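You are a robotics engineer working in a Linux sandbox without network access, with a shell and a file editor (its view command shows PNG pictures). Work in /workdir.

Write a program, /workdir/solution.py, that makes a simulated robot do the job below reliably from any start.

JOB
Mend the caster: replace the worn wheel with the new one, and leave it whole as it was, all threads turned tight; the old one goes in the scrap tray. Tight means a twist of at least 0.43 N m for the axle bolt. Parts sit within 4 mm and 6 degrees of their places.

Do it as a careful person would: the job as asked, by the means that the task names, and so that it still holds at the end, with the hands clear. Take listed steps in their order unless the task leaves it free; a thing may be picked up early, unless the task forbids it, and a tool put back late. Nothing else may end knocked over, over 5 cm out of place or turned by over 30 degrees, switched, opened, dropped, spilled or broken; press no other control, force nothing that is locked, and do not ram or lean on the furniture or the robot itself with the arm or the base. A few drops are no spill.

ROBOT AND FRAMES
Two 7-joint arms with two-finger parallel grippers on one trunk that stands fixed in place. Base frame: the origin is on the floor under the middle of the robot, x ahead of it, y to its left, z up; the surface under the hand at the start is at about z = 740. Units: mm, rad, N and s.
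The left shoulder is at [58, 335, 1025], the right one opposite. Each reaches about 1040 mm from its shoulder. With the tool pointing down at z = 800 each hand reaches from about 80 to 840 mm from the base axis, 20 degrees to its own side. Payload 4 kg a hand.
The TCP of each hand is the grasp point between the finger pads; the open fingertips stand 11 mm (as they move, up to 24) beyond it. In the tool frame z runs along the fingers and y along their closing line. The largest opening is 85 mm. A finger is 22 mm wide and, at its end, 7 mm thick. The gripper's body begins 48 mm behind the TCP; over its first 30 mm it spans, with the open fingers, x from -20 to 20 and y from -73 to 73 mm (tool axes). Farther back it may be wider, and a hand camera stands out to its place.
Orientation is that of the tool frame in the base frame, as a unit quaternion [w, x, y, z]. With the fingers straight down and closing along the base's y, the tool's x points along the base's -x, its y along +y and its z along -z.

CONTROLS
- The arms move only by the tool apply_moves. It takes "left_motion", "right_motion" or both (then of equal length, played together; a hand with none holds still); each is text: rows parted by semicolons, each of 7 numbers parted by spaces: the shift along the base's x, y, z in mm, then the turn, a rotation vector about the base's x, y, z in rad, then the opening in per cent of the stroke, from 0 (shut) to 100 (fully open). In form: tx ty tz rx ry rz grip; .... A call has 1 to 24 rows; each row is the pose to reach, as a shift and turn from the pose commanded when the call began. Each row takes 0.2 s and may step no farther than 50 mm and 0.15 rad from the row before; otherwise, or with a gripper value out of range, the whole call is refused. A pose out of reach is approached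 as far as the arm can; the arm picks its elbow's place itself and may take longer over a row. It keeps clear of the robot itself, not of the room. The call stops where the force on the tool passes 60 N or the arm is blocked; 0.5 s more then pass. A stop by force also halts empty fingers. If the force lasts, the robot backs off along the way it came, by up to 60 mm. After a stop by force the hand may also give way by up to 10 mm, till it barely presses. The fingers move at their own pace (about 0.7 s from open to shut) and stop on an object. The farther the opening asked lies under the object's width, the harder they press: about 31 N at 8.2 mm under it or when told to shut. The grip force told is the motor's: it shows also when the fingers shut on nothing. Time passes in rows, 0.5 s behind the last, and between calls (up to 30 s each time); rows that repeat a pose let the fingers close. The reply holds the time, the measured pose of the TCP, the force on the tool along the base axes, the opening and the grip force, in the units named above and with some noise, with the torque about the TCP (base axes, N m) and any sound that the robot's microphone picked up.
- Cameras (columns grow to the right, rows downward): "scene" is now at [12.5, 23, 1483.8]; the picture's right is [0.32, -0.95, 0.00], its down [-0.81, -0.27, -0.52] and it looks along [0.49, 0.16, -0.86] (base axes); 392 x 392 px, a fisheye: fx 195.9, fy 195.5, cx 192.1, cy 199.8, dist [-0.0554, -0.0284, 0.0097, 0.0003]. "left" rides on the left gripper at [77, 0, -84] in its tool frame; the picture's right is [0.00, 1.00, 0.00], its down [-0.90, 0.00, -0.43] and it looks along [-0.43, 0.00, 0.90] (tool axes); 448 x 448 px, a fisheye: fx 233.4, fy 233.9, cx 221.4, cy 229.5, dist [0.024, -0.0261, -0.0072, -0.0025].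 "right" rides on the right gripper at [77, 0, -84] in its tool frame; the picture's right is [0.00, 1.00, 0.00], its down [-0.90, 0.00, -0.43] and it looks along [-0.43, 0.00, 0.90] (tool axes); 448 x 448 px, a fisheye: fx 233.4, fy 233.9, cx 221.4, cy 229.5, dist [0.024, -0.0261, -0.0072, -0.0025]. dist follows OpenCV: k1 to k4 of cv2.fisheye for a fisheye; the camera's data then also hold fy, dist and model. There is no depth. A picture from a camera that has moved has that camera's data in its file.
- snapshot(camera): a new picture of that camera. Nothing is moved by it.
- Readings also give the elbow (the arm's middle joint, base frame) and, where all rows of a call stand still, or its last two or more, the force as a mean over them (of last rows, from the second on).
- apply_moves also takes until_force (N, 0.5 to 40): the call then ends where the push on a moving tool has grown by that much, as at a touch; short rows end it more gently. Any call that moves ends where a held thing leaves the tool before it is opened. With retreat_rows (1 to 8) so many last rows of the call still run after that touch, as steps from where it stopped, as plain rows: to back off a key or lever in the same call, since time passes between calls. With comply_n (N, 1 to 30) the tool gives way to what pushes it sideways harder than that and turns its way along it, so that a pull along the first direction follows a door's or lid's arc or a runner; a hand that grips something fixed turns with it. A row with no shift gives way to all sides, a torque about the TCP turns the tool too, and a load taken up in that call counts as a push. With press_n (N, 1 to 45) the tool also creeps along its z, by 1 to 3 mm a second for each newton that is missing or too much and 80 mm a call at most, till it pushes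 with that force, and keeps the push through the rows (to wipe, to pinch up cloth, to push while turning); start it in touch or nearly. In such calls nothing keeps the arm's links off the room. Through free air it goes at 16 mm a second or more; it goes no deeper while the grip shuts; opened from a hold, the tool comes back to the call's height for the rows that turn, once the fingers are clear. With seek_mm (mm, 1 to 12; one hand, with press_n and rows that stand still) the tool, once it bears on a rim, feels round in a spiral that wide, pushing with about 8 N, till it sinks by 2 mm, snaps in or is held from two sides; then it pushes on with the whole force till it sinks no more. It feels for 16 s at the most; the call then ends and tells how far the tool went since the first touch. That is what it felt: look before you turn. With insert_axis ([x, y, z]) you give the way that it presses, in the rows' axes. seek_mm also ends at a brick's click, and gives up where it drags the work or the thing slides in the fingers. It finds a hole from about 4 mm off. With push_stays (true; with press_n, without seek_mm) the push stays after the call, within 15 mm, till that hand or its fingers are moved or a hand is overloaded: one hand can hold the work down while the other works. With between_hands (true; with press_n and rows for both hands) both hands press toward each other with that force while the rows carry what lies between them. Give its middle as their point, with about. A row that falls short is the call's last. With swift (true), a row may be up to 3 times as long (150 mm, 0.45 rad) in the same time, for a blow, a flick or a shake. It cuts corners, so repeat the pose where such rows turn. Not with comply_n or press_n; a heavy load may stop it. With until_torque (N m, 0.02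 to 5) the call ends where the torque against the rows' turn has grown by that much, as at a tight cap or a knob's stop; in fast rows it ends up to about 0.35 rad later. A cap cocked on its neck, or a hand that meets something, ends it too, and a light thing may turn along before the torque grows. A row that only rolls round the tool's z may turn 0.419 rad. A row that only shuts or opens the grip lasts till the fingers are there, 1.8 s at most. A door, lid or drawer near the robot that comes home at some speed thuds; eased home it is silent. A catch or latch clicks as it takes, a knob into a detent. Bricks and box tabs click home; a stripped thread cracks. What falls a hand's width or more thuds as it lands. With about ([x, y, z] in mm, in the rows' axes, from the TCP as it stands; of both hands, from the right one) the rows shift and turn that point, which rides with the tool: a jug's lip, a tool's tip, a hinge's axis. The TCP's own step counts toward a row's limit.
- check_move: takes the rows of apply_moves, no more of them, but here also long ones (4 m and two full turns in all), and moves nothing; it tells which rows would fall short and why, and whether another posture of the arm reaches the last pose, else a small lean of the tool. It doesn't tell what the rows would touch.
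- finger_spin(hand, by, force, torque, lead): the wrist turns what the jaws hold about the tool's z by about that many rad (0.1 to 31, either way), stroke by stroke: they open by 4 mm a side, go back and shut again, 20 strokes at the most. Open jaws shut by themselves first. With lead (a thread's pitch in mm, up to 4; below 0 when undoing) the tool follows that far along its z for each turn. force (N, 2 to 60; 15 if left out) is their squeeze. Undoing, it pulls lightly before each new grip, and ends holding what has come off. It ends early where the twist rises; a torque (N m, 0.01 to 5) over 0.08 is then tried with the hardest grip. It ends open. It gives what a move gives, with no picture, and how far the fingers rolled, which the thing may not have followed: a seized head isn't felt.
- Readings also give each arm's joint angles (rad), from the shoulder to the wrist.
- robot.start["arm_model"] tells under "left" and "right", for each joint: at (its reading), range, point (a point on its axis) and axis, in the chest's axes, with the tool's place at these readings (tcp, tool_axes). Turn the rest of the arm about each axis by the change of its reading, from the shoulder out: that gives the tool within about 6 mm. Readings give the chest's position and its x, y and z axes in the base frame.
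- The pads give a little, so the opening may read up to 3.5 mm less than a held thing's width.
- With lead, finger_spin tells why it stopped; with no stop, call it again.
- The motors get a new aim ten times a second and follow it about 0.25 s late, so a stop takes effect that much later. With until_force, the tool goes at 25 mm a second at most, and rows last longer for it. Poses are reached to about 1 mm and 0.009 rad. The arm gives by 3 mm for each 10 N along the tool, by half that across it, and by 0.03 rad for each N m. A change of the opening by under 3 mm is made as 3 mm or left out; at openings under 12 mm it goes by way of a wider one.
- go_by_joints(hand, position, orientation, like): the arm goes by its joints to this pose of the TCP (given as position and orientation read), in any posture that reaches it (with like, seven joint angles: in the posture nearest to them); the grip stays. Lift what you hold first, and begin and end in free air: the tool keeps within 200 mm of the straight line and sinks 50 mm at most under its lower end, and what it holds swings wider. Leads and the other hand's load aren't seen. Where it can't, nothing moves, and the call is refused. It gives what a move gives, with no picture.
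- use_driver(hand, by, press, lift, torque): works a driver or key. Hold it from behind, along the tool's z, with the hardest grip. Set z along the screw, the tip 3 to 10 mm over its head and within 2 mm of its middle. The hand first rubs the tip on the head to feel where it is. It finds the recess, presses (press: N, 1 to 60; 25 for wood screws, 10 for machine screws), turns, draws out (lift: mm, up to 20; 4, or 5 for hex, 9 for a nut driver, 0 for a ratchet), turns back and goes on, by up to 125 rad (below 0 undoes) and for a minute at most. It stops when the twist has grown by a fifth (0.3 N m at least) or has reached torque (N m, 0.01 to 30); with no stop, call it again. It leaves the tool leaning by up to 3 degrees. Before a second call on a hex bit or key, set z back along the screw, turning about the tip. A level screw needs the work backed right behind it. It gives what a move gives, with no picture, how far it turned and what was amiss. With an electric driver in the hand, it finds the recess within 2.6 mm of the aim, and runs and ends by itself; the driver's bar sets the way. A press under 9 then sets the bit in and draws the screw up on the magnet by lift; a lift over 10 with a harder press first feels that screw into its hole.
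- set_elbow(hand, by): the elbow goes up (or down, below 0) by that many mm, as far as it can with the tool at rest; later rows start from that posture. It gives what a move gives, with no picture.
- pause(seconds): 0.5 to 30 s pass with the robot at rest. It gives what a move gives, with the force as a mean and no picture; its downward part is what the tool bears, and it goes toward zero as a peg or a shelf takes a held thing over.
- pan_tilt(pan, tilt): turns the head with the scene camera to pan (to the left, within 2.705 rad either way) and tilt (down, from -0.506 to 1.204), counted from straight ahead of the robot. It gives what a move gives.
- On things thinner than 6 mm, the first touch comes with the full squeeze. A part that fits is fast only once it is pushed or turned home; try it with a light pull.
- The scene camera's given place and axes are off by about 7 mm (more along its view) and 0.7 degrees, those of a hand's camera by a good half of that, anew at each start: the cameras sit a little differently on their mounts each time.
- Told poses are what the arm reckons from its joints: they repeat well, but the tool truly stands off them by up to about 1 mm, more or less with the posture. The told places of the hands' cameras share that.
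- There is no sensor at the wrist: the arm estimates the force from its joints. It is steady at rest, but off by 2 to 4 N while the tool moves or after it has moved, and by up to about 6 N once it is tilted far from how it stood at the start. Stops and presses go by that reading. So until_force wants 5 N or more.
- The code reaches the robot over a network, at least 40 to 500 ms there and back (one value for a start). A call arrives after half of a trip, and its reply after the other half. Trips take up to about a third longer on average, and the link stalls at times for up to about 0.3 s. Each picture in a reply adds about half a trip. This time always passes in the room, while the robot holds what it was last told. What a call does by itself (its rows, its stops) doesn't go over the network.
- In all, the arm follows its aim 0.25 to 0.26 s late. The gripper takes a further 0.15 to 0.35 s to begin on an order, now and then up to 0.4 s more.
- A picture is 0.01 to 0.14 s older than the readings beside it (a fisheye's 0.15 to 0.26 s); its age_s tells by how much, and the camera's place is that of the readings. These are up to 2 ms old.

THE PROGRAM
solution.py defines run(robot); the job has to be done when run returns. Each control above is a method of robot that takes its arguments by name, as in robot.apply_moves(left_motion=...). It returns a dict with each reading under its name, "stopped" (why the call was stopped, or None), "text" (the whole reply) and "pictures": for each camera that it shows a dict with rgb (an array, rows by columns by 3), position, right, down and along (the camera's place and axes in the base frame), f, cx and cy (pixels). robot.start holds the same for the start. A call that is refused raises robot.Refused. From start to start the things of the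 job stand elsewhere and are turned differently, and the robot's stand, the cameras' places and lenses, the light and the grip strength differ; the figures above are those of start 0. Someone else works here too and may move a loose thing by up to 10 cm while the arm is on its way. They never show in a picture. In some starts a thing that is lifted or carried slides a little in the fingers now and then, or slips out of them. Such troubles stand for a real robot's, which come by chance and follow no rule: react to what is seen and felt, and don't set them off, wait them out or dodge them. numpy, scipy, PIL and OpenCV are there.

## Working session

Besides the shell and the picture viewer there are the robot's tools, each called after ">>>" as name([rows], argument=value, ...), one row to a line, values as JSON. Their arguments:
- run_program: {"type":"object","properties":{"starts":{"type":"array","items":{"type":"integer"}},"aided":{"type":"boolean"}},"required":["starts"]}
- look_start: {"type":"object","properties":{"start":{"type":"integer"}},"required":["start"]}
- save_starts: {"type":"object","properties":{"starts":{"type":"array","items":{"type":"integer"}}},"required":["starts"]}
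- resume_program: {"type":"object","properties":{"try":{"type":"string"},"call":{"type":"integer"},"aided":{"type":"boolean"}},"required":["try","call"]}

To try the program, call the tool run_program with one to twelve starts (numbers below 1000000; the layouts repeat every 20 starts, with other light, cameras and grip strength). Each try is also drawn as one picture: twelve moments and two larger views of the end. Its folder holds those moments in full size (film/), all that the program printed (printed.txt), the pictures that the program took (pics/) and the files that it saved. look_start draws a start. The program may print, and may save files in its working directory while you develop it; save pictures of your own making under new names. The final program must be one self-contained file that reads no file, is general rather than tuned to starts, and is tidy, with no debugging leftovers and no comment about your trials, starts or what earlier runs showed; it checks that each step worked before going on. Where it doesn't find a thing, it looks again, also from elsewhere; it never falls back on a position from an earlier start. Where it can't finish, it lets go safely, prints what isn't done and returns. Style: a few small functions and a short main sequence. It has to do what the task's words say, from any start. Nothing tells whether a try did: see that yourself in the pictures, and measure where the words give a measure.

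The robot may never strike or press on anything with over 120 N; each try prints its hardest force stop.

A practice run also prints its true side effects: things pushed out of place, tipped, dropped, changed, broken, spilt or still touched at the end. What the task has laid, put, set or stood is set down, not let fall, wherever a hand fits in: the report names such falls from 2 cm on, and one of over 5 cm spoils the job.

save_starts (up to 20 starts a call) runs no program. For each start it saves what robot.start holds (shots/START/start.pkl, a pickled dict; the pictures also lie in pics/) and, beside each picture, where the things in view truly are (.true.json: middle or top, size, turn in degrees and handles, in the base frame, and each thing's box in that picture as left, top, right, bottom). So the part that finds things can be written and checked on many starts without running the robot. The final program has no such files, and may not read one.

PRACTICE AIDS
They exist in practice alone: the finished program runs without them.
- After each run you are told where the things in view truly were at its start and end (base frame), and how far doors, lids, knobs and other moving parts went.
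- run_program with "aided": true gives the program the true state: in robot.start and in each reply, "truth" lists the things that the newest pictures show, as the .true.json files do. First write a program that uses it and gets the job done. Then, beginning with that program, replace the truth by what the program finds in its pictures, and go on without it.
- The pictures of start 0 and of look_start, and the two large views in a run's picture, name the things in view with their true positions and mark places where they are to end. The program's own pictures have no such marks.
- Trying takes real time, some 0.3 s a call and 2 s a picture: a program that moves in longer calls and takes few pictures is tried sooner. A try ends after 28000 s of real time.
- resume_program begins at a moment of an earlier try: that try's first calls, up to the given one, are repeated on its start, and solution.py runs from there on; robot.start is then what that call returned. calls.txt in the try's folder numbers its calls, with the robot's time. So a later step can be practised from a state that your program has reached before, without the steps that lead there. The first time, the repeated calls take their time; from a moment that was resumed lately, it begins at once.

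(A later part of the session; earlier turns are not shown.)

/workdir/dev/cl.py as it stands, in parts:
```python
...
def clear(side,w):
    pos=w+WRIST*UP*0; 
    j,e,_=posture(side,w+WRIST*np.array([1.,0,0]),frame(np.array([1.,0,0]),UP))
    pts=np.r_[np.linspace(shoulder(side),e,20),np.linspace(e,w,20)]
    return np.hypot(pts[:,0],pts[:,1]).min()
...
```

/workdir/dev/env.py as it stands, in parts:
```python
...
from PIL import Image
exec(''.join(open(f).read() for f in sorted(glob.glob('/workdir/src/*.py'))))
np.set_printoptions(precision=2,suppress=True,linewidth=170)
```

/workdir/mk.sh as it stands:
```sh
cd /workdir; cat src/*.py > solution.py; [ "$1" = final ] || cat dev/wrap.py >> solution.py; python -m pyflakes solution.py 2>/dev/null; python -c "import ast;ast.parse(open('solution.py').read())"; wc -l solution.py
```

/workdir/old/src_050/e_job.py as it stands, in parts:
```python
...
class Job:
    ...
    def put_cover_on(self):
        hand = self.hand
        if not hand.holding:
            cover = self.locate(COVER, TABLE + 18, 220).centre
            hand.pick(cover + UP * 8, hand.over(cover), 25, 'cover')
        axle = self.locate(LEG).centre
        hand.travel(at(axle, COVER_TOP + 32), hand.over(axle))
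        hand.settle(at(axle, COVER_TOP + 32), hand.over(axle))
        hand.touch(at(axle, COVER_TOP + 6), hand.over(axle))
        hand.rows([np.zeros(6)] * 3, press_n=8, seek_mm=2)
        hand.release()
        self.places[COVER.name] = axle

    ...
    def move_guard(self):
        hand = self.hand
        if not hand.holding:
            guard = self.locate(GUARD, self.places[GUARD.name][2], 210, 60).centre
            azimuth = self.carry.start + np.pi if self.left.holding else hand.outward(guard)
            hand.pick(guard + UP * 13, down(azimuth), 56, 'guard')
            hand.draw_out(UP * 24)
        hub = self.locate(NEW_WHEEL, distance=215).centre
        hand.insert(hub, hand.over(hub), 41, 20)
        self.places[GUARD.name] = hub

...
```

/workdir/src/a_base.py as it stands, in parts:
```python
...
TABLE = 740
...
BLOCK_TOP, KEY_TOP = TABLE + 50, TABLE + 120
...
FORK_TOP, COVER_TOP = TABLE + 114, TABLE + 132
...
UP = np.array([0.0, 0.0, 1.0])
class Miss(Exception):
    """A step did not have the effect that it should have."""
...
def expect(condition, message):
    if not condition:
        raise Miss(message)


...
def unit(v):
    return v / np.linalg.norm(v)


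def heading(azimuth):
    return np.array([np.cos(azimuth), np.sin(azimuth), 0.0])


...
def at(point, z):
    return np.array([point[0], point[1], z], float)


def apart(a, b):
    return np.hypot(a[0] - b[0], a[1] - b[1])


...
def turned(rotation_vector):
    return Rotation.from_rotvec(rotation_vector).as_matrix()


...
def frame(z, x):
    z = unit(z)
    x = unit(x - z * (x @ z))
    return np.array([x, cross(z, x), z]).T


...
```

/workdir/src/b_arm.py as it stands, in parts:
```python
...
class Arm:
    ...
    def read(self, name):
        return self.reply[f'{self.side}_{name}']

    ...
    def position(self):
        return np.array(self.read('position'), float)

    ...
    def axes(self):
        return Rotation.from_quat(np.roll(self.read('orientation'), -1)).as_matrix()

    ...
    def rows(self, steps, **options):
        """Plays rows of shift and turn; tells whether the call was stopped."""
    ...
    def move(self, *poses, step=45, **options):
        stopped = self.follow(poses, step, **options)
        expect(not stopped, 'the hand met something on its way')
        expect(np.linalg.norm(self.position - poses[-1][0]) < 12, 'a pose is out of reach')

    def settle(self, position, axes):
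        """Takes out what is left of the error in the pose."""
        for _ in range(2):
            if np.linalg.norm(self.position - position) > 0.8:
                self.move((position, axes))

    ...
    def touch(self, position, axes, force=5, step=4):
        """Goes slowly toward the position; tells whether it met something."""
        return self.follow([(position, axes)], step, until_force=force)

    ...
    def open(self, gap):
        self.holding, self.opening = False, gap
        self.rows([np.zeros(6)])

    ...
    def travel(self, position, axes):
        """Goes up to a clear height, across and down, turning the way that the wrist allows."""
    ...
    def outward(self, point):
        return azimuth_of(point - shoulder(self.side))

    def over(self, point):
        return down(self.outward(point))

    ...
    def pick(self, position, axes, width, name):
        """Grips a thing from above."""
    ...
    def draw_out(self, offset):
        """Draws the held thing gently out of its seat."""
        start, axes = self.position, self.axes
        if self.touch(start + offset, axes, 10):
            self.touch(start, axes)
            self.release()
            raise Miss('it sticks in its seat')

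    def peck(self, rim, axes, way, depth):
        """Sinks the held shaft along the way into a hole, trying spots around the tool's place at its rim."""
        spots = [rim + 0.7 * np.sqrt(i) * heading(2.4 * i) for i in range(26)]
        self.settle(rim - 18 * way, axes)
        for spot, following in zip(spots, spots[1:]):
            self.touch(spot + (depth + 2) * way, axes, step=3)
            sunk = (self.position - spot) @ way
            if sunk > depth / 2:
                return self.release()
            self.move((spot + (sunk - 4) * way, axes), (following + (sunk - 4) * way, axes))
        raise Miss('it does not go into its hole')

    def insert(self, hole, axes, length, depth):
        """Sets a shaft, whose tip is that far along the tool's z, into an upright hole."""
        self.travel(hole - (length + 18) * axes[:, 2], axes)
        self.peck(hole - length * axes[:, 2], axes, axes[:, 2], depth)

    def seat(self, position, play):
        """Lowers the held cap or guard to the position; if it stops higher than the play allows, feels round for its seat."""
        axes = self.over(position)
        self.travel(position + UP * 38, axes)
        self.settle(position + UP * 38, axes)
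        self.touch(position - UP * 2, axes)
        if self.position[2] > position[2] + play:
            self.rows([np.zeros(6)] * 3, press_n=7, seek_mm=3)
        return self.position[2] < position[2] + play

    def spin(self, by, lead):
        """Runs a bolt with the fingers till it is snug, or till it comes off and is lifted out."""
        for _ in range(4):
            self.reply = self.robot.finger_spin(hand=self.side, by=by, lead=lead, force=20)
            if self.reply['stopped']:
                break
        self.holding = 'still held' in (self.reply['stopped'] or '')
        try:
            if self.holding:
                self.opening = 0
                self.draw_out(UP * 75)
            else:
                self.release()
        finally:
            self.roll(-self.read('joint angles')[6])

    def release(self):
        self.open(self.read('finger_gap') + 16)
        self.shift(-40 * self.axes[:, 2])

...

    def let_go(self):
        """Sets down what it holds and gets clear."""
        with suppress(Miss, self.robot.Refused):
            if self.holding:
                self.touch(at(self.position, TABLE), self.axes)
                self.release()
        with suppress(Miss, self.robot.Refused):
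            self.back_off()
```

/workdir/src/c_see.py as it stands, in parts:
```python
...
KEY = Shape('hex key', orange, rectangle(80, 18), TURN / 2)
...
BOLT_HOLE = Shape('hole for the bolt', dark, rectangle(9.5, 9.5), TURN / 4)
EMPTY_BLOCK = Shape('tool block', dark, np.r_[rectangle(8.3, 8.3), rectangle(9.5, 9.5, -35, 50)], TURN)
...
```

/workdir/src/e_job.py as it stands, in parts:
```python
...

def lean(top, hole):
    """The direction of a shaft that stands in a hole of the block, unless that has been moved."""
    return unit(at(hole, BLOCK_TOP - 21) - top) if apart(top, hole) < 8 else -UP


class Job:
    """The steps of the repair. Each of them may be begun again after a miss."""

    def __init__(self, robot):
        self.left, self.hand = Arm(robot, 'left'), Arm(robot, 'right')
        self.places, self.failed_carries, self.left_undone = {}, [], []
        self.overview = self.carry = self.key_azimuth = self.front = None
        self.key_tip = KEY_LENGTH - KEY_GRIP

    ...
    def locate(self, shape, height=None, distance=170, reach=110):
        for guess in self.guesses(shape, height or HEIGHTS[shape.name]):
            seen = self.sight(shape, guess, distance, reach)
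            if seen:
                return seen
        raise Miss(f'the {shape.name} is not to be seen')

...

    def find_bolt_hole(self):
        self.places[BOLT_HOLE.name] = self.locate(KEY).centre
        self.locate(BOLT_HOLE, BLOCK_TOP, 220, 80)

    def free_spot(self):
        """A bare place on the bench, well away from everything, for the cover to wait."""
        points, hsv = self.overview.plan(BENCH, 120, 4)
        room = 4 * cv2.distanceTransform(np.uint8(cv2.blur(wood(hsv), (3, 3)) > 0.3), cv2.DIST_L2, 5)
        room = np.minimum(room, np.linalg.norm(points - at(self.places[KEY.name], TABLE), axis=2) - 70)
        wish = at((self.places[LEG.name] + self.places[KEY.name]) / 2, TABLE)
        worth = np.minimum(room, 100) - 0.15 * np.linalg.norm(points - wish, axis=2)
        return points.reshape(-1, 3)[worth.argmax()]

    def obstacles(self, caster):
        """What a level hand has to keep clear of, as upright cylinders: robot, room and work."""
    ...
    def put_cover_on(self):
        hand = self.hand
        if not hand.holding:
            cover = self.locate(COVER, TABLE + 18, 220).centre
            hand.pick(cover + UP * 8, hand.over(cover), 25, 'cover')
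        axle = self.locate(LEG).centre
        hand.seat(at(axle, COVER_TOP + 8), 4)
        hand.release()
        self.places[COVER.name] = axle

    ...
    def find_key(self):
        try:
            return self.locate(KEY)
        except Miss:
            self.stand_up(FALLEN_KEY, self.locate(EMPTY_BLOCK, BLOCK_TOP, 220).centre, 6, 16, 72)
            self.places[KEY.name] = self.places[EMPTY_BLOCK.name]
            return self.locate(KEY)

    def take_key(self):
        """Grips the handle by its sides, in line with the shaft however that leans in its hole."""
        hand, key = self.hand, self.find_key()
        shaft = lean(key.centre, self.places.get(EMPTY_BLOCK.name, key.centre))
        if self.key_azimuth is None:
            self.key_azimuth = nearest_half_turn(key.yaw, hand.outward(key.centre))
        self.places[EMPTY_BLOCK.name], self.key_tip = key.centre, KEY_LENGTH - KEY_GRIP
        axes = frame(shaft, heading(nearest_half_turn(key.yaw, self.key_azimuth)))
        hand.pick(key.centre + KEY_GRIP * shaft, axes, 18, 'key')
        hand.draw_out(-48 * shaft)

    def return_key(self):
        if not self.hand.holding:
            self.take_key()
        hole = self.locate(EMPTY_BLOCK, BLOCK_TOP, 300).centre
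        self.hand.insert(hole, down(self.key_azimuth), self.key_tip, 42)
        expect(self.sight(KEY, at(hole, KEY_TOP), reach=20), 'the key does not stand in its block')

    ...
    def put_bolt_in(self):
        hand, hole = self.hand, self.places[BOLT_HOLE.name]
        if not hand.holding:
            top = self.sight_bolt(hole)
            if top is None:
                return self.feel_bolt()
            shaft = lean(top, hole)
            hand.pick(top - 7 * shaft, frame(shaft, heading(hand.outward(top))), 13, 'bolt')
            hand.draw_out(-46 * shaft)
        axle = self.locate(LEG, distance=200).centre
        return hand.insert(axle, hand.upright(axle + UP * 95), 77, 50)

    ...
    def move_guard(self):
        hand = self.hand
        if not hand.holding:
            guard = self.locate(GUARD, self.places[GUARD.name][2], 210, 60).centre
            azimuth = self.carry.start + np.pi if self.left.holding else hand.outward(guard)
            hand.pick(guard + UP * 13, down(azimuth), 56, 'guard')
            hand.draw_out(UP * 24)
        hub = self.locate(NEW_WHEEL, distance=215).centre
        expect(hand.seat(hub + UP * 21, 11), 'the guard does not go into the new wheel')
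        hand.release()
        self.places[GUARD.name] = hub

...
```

View /tmp/m.png

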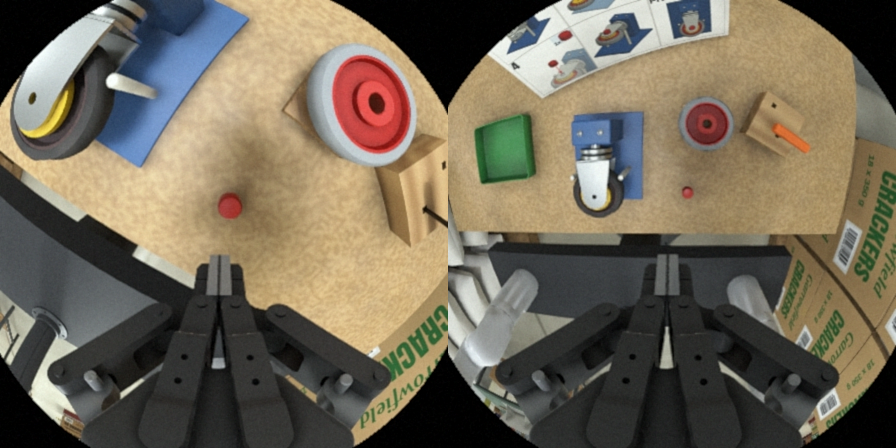

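```bash
cd /workdir && cat > dev/ed.py <<'E'
def sub(f,a,b):
    t=open(f).read(); assert t.count(a)==1,(f,a,t.count(a)); open(f,'w').write(t.replace(a,b))
def between(f,a,b,new):
    t=open(f).read(); i=t.index(a); j=t.index(b,i); open(f,'w').write(t[:i]+new+t[j:])
A,B,C,D,J=['/workdir/src/'+x for x in('a_base.py','b_arm.py','c_see.py','d_rim.py','e_job.py')]
E
python - <<'E'
exec(open('/workdir/dev/ed.py').read())
between(B,'    def peck(self','    def insert(','''    def peck(self, rim, axes, way, depth):
        """Sinks the held shaft along the way into a hole; rim is the tool's place when the tip is at its mouth.

        Where the tip meets the rim instead, it dabs lightly at the spots of a spiral till it finds no hold.
        """
        self.settle(rim - 14 * way, axes)
        level = -np.inf
        for step in np.diff([0.55 * r * heading(3.55 * r) for r in np.sqrt(range(45))], axis=0):
            if self.position @ way > level + 1.3:
                self.touch(self.position + ((rim - self.position) @ way + depth + 2) * way, axes, step=2)
                level, step = self.position @ way, step + 2.2 * way
            if level > rim @ way + depth / 2:
                return self.release()
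            self.rows([(*(share * step - lift * way), 0, 0, 0) for share, lift in ((0, 5), (1, 5), (1, 2), (1, 0))])
        raise Miss('it does not go into its hole')

''')
between(B,'    def seat(self','    def spin(','')
sub(J,"        hand.seat(at(axle, COVER_TOP + 8), 4)\n","""        hand.travel(at(axle, COVER_TOP + 32), hand.over(axle))
        hand.settle(at(axle, COVER_TOP + 32), hand.over(axle))
        hand.touch(at(axle, COVER_TOP + 6), hand.over(axle))
        if hand.position[2] > COVER_TOP + 12:
            hand.rows([np.zeros(6)] * 3, press_n=8, seek_mm=2)
""")
sub(J,"""        expect(hand.seat(hub + UP * 21, 11), 'the guard does not go into the new wheel')
        hand.release()
""","        hand.insert(hub, hand.over(hub), 41, 20)\n")
sub(J,"""            shaft = lean(top, hole)
            hand.pick(top - 7 * shaft, frame(shaft, heading(hand.outward(top))), 13, 'bolt')
            hand.draw_out(-46 * shaft)
""","""            hand.pick(top + UP * 7, hand.over(top), 13, 'bolt')
            hand.draw_out(UP * 46)
""")
between(J,'def lean(top, hole):','class Job:','')
sub(J,"        shaft = lean(key.centre, self.places.get(EMPTY_BLOCK.name, key.centre))\n","""        hole = self.places.get(EMPTY_BLOCK.name, key.centre)
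        shaft = unit(at(hole, BLOCK_TOP - 21) - key.centre) if apart(hole, key.centre) < 8 else -UP
""")
between(J,'    def find_bolt_hole(self)','    def free_spot','''    def find_bolt_hole(self):
        key = self.places[BOLT_HOLE.name] = self.locate(KEY).centre
        self.between_holes = at(self.locate(BOLT_HOLE, BLOCK_TOP, 220, 80).centre - key, 0)
        expect(abs(np.linalg.norm(self.between_holes) - 61) < 8, 'the hole for the bolt is not beside the key')

    def find_key_hole(self, distance):
        """The two holes of the empty block look alike; they are told apart by how they lay at first."""
        block = self.locate(EMPTY_BLOCK, BLOCK_TOP, distance)
        onward = turned(UP * block.yaw) @ (-35, 50, 0)
        if onward @ self.between_holes < 0:
            self.places[EMPTY_BLOCK.name] = block.centre + onward
        return self.places[EMPTY_BLOCK.name]

''')
sub(J,"self.overview = self.carry = self.key_azimuth = self.front = None","self.overview = self.between_holes = self.key_azimuth = self.carry = self.front = None")
sub(J,"self.locate(EMPTY_BLOCK, BLOCK_TOP, 220).centre","self.find_key_hole(220)")
sub(J,"self.locate(EMPTY_BLOCK, BLOCK_TOP, 300).centre","self.find_key_hole(300)")
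between(B,'    def let_go(self)','        with suppress(Miss, self.robot.Refused):\n            self.back_off','''    def let_go(self):
        """Sets down what it holds, a level hand tilted so as to get low enough, and gets clear."""
        with suppress(Miss, self.robot.Refused):
            if self.holding:
                fingers = self.axes[:, 2]
                self.move((at(self.position, TABLE + 220), frame(fingers - UP * 0.8, self.axes[:, 0])))
                self.touch(at(self.position, TABLE), self.axes)
                self.open(85)
''')
E
grep -n "sight(KEY\|def sight" -A1 src/e_job.py | head; sh mk.sh
```

```text
39:    def sight(self, shape, guess, distance=170, reach=110):
40-        """Measures a thing near the guess from straight above; None if it is not there."""
--
216:        expect(self.sight(KEY, at(hole, KEY_TOP), reach=20), 'the key does not stand in its block')
217-
--
296:    def sight_bolt(self, hole):
297-        """The top of the bolt, if that stands in the block; the empty hole looks alike, but smaller."""
1075 solution.py
```

```bash
cd /workdir && sh mk.sh && wc -l src/*.py && cat src/a_base.py src/b_arm.py
```

```text
1075 solution.py
  119 src/a_base.py
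  224 src/b_arm.py
  147 src/c_see.py
   65 src/d_rim.py
  479 src/e_job.py
 1034 total
"""Replaces the worn wheel of a caster.

The right hand does all work from above and all the looking. The wheels are too wide for
the jaws, so they are carried by the rim in a level grip, by whichever arm has room for it.
"""
from collections import namedtuple
from contextlib import suppress

import cv2
import numpy as np
from scipy.ndimage import gaussian_filter1d
from scipy.optimize import least_squares
from scipy.spatial.transform import Rotation

# Heights in the base frame and sizes of the parts, in mm.
TABLE = 740
TRAY_FLOOR, TRAY_RIM = TABLE + 4, TABLE + 40
BLOCK_TOP, KEY_TOP = TABLE + 50, TABLE + 120
STAND_WHEEL, FORK_WHEEL = TABLE + 69, TABLE + 86
FORK_TOP, COVER_TOP = TABLE + 114, TABLE + 132
HALF_WHEEL, DISC_RADIUS = 14, 38.4
KEY_LENGTH, BOLT_HEAD, PITCH = 112, 8, 1.25
FINGERTIP, WRIST = 22.5, 309.5
BENCH = np.array([500.0, -80.0, TABLE])
CAMERA = np.array([77.0, 0.0, -84.0])
UP = np.array([0.0, 0.0, 1.0])


class Miss(Exception):
    """A step did not have the effect that it should have."""


class GiveUp(Exception):
    """A step has missed too often."""


def expect(condition, message):
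    if not condition:
        raise Miss(message)


# ---------------------------------------------------------------- geometry

def unit(v):
    return v / np.linalg.norm(v)


def heading(azimuth):
    return np.array([np.cos(azimuth), np.sin(azimuth), 0.0])


def azimuth_of(v):
    return np.arctan2(v[1], v[0])


def wrap(angle):
    return (angle + np.pi) % (2 * np.pi) - np.pi


def at(point, z):
    return np.array([point[0], point[1], z], float)


def apart(a, b):
    return np.hypot(a[0] - b[0], a[1] - b[1])


def cross(a, b):
    return np.array([a[1] * b[2] - a[2] * b[1], a[2] * b[0] - a[0] * b[2], a[0] * b[1] - a[1] * b[0]])


def turned(rotation_vector):
    return Rotation.from_rotvec(rotation_vector).as_matrix()


def step_between(start, end):
    """The shift and the turn that lead from one pose to another."""
    return np.r_[end[0] - start[0], Rotation.from_matrix(end[1] @ start[1].T).as_rotvec()]


def frame(z, x):
    z = unit(z)
    x = unit(x - z * (x @ z))
    return np.array([x, cross(z, x), z]).T


def down(azimuth):
    """Fingers straight down, the camera standing out toward the azimuth."""
    return frame(-UP, heading(azimuth))


def nearest_half_turn(azimuth, wish):
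    return wish + wrap(2 * (azimuth - wish)) / 2


def shoulder(side):
    return np.array([60.0, 330.0 if side == 'left' else -330.0, 1025.0])


def euler_zyz(m):
    return np.arctan2(m[1, 2], m[0, 2]), np.arccos(np.clip(m[2, 2], -1, 1)), np.arctan2(m[2, 1], -m[2, 0])


def posture(side, position, axes):
    """Joint angles, elbow and wrist for a tool pose, with the elbow at its highest."""
    upper, fore = 420.8, 314.4
    wrist = position - WRIST * axes[:, 2]
    line = unit(wrist - shoulder(side))
    span = np.clip(np.linalg.norm(wrist - shoulder(side)), 120, upper + fore - 0.1)
    along = (upper ** 2 - fore ** 2 + span ** 2) / (2 * span)
    arm = along * line + np.sqrt(upper ** 2 - along ** 2) * unit(UP - line * line[2])
    forearm = span * line - arm
    a1, a2, a3 = euler_zyz(frame(arm, forearm))
    a5, a6, a7 = euler_zyz(frame(forearm, -arm).T @ axes * [-1, -1, 1])
    s = 1 if side == 'left' else -1
    joints = np.array([-s * a1, a2, s * a3, np.arccos(unit(arm) @ unit(forearm)), s * a5, a6, s * a7])
    return joints, shoulder(side) + arm, wrist


# ---------------------------------------------------------------- moving

class Arm:
    """One arm, with its newest readings."""

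    def __init__(self, robot, side):
        self.robot, self.side, self.reply = robot, side, robot.start
        self.opening = self.read('finger_gap')
        self.holding, self.last_held = False, self.position
        self.camera_error, self.camera_gain = np.zeros(6), np.ones(3)

    def read(self, name):
        return self.reply[f'{self.side}_{name}']

    @property
    def position(self):
        return np.array(self.read('position'), float)

    @property
    def axes(self):
        return Rotation.from_quat(np.roll(self.read('orientation'), -1)).as_matrix()

    def motion(self, steps):
        grip = min(100.0, self.opening / 0.85)
        return {f'{self.side}_motion': '; '.join(' '.join(f'{v:.4f}' for v in (*step, grip)) for step in steps)}

    def rows(self, steps, **options):
        """Plays rows of shift and turn; tells whether the call was stopped."""
        self.reply = self.robot.apply_moves(**self.motion(steps), **options)
        if self.holding:
            self.last_held = self.position
            self.holding = self.read('finger_gap') > 4 and 'left the tool' not in (self.reply['stopped'] or '')
            expect(self.holding, 'it slipped out of the fingers')
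        return bool(self.reply['stopped'])

    def can_follow(self, poses):
        steps = [step_between((self.position, self.axes), pose) for pose in poses]
        return 'fall short' not in self.robot.check_move(**self.motion(steps))['text']

    def follow(self, poses, step=45, **options):
        """Goes through the poses in straight lines; tells whether it was stopped on the way."""
        path = [(self.position, self.axes)]
        for pose in poses:
            (start, start_axes), (shift, turn) = path[-1], np.split(step_between(path[-1], pose), 2)
            count = int(max(np.linalg.norm(shift) / step, np.linalg.norm(turn) / 0.14)) + 1
            path += [(start + shift * t, turned(turn * t) @ start_axes) for t in np.arange(1, count + 1) / count]
        for first in range(0, len(path) - 1, 24):
            if self.rows([step_between(path[first], pose) for pose in path[first + 1:first + 25]], **options):
                return True
        return False

    def move(self, *poses, step=45, **options):
        stopped = self.follow(poses, step, **options)
        expect(not stopped, 'the hand met something on its way')
        expect(np.linalg.norm(self.position - poses[-1][0]) < 12, 'a pose is out of reach')

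    def settle(self, position, axes):
        """Takes out what is left of the error in the pose."""
        for _ in range(2):
            if np.linalg.norm(self.position - position) > 0.8:
                self.move((position, axes))

    def shift(self, offset, **options):
        self.move((self.position + offset, self.axes), **options)

    def touch(self, position, axes, force=5, step=4):
        """Goes slowly toward the position; tells whether it met something."""
        return self.follow([(position, axes)], step, until_force=force)

    def roll(self, angle, step=0.4, **options):
        """Turns about the vertical, the fingers pointing down."""
        turns = np.linspace(0, angle, int(abs(angle) / step) + 2)[1:]
        return self.rows([(0, 0, 0, 0, 0, turn) for turn in turns], **options)

    def open(self, gap):
        self.holding, self.opening = False, gap
        self.rows([np.zeros(6)])

    def grasp(self, width, name):
        self.open(0)
        self.holding = abs(self.read('finger_gap') - width) < 4
        expect(self.holding, f'the fingers did not get hold of the {name}')

    def overreach(self, position):
        """How much too far out the position lies for a hand that points down."""
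        wrist = position + UP * WRIST - shoulder(self.side)
        return max(np.hypot(*wrist[:2]) - np.sqrt(720 ** 2 - wrist[2] ** 2), 0)

    def within_reach(self, position):
        return position - heading(self.outward(position)) * self.overreach(position)

    def upright(self, position):
        """The fingers down, but tilted outward as far as it takes to reach the position."""
        return self.over(position) @ turned([0, self.overreach(position) / WRIST, 0])

    def travel(self, position, axes):
        """Goes up to a clear height, across and down, turning the way that the wrist allows."""
        height = max(TABLE + (222 if self.holding else 185), position[2])
        start = self.within_reach(at(self.position, max(self.position[2], height)))
        end = self.within_reach(at(position, height))
        middle = (start + end) / 2
        twists = [wrap(azimuth_of(a[:, 0]) - self.outward(p)) for p, a in ((start, self.axes), (end, axes))]
        halfway = [(middle, down(self.outward(middle) + np.mean(twists)))] if max(np.abs(twists)) > 1 else []
        self.move((start, self.axes), *halfway, (end, axes), (position, axes))

    def swing(self, position, axes):
        """Goes to a pose in free air by the joints, else in a straight line, ending with the elbow up."""
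        try:
            self.reply = self.robot.go_by_joints(
                hand=self.side, position=position.tolist(),
                orientation=np.roll(Rotation.from_matrix(axes).as_quat(), 1).tolist(),
                like=posture(self.side, position, axes)[0].tolist())
        except self.robot.Refused:
            expect(self.can_follow([(position, axes)]), 'the arm finds no way to a pose')
            self.move((position, axes))
            self.reply = self.robot.set_elbow(hand=self.side, by=300)
        expect(np.linalg.norm(self.position - position) < 12, 'a pose is out of reach')

    def outward(self, point):
        return azimuth_of(point - shoulder(self.side))

    def over(self, point):
        return down(self.outward(point))

    def park(self):
        position = shoulder(self.side) * [1, 1.42, 1] + [320, 0, 150]
        self.swing(position, self.over(position))

    def look(self, point, distance, azimuth=None):
        """Takes a picture from straight above the point, or from as near to that as the arm reaches."""
        axes = self.over(point) if azimuth is None else down(azimuth)
        self.travel(self.within_reach(point + UP * distance - axes @ CAMERA), axes)
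        self.reply = self.robot.pause(seconds=0.5)
        picture = self.robot.snapshot(camera=self.side)['pictures'][self.side]
        return View(picture, self.camera_error, self.camera_gain)

    def feel(self, point):
        """Tells how far above the point the shut fingers meet something, and stays there."""
        self.open(0)
        self.travel(point + UP * (FINGERTIP + 30), self.over(point))
        self.touch(point + UP * (FINGERTIP - 6), self.axes)
        return self.position[2] - FINGERTIP - point[2]

    def pick(self, position, axes, width, name):
        """Grips a thing from above."""
        self.open(width + 18)
        self.travel(position - 35 * axes[:, 2], axes)
        self.settle(position - 35 * axes[:, 2], axes)
        self.touch(position, axes, 8)
        expect(np.linalg.norm(self.position - position) < 4, f'the fingers do not get down to the {name}')
        self.grasp(width, name)

    def draw_out(self, offset):
        """Draws the held thing gently out of its seat."""
        start, axes = self.position, self.axes
        if self.touch(start + offset, axes, 10):
            self.touch(start, axes)
            self.release()
            raise Miss('it sticks in its seat')

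    def peck(self, rim, axes, way, depth):
        """Sinks the held shaft along the way into a hole; rim is the tool's place when the tip is at its mouth.

        Where the tip meets the rim instead, it dabs lightly at the spots of a spiral till it finds no hold.
        """
        self.settle(rim - 14 * way, axes)
        level = -np.inf
        for step in np.diff([0.55 * r * heading(3.55 * r) for r in np.sqrt(range(45))], axis=0):
            if self.position @ way > level + 1.3:
                self.touch(self.position + ((rim - self.position) @ way + depth + 2) * way, axes, step=2)
                level, step = self.position @ way, step + 2.2 * way
            if level > rim @ way + depth / 2:
                return self.release()
            self.rows([(*(share * step - lift * way), 0, 0, 0) for share, lift in ((0, 5), (1, 5), (1, 2), (1, 0))])
        raise Miss('it does not go into its hole')

    def insert(self, hole, axes, length, depth):
        """Sets a shaft, whose tip is that far along the tool's z, into an upright hole."""
        self.travel(hole - (length + 18) * axes[:, 2], axes)
        self.peck(hole - length * axes[:, 2], axes, axes[:, 2], depth)

    def spin(self, by, lead):
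        """Runs a bolt with the fingers till it is snug, or till it comes off and is lifted out."""
        for _ in range(4):
            self.reply = self.robot.finger_spin(hand=self.side, by=by, lead=lead, force=20)
            if self.reply['stopped']:
                break
        self.holding = 'still held' in (self.reply['stopped'] or '')
        try:
            if self.holding:
                self.opening = 0
                self.draw_out(UP * 75)
            else:
                self.release()
        finally:
            self.roll(-self.read('joint angles')[6])

    def release(self):
        self.open(self.read('finger_gap') + 16)
        self.shift(-40 * self.axes[:, 2])

    def back_off(self):
        """Gets clear of the work after a miss. Only what is rightly held stays in the fingers."""
        upright = self.axes[2, 2] < -0.9
        if not self.holding and self.opening == 0:
            self.open(self.read('finger_gap') + 16)
        if self.position[2] < TABLE + 240 and (upright or not self.holding):
            self.follow([(self.position - 40 * self.axes[:, 2], self.axes)], step=20)
        if not upright and not self.holding:
            self.follow([(at(self.position, TABLE + 240), self.axes)])
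            self.park()

    def let_go(self):
        """Sets down what it holds, a level hand tilted so as to get low enough, and gets clear."""
        with suppress(Miss, self.robot.Refused):
            if self.holding:
                fingers = self.axes[:, 2]
                self.move((at(self.position, TABLE + 220), frame(fingers - UP * 0.8, self.axes[:, 0])))
                self.touch(at(self.position, TABLE), self.axes)
                self.open(85)
        with suppress(Miss, self.robot.Refused):
            self.back_off()
```

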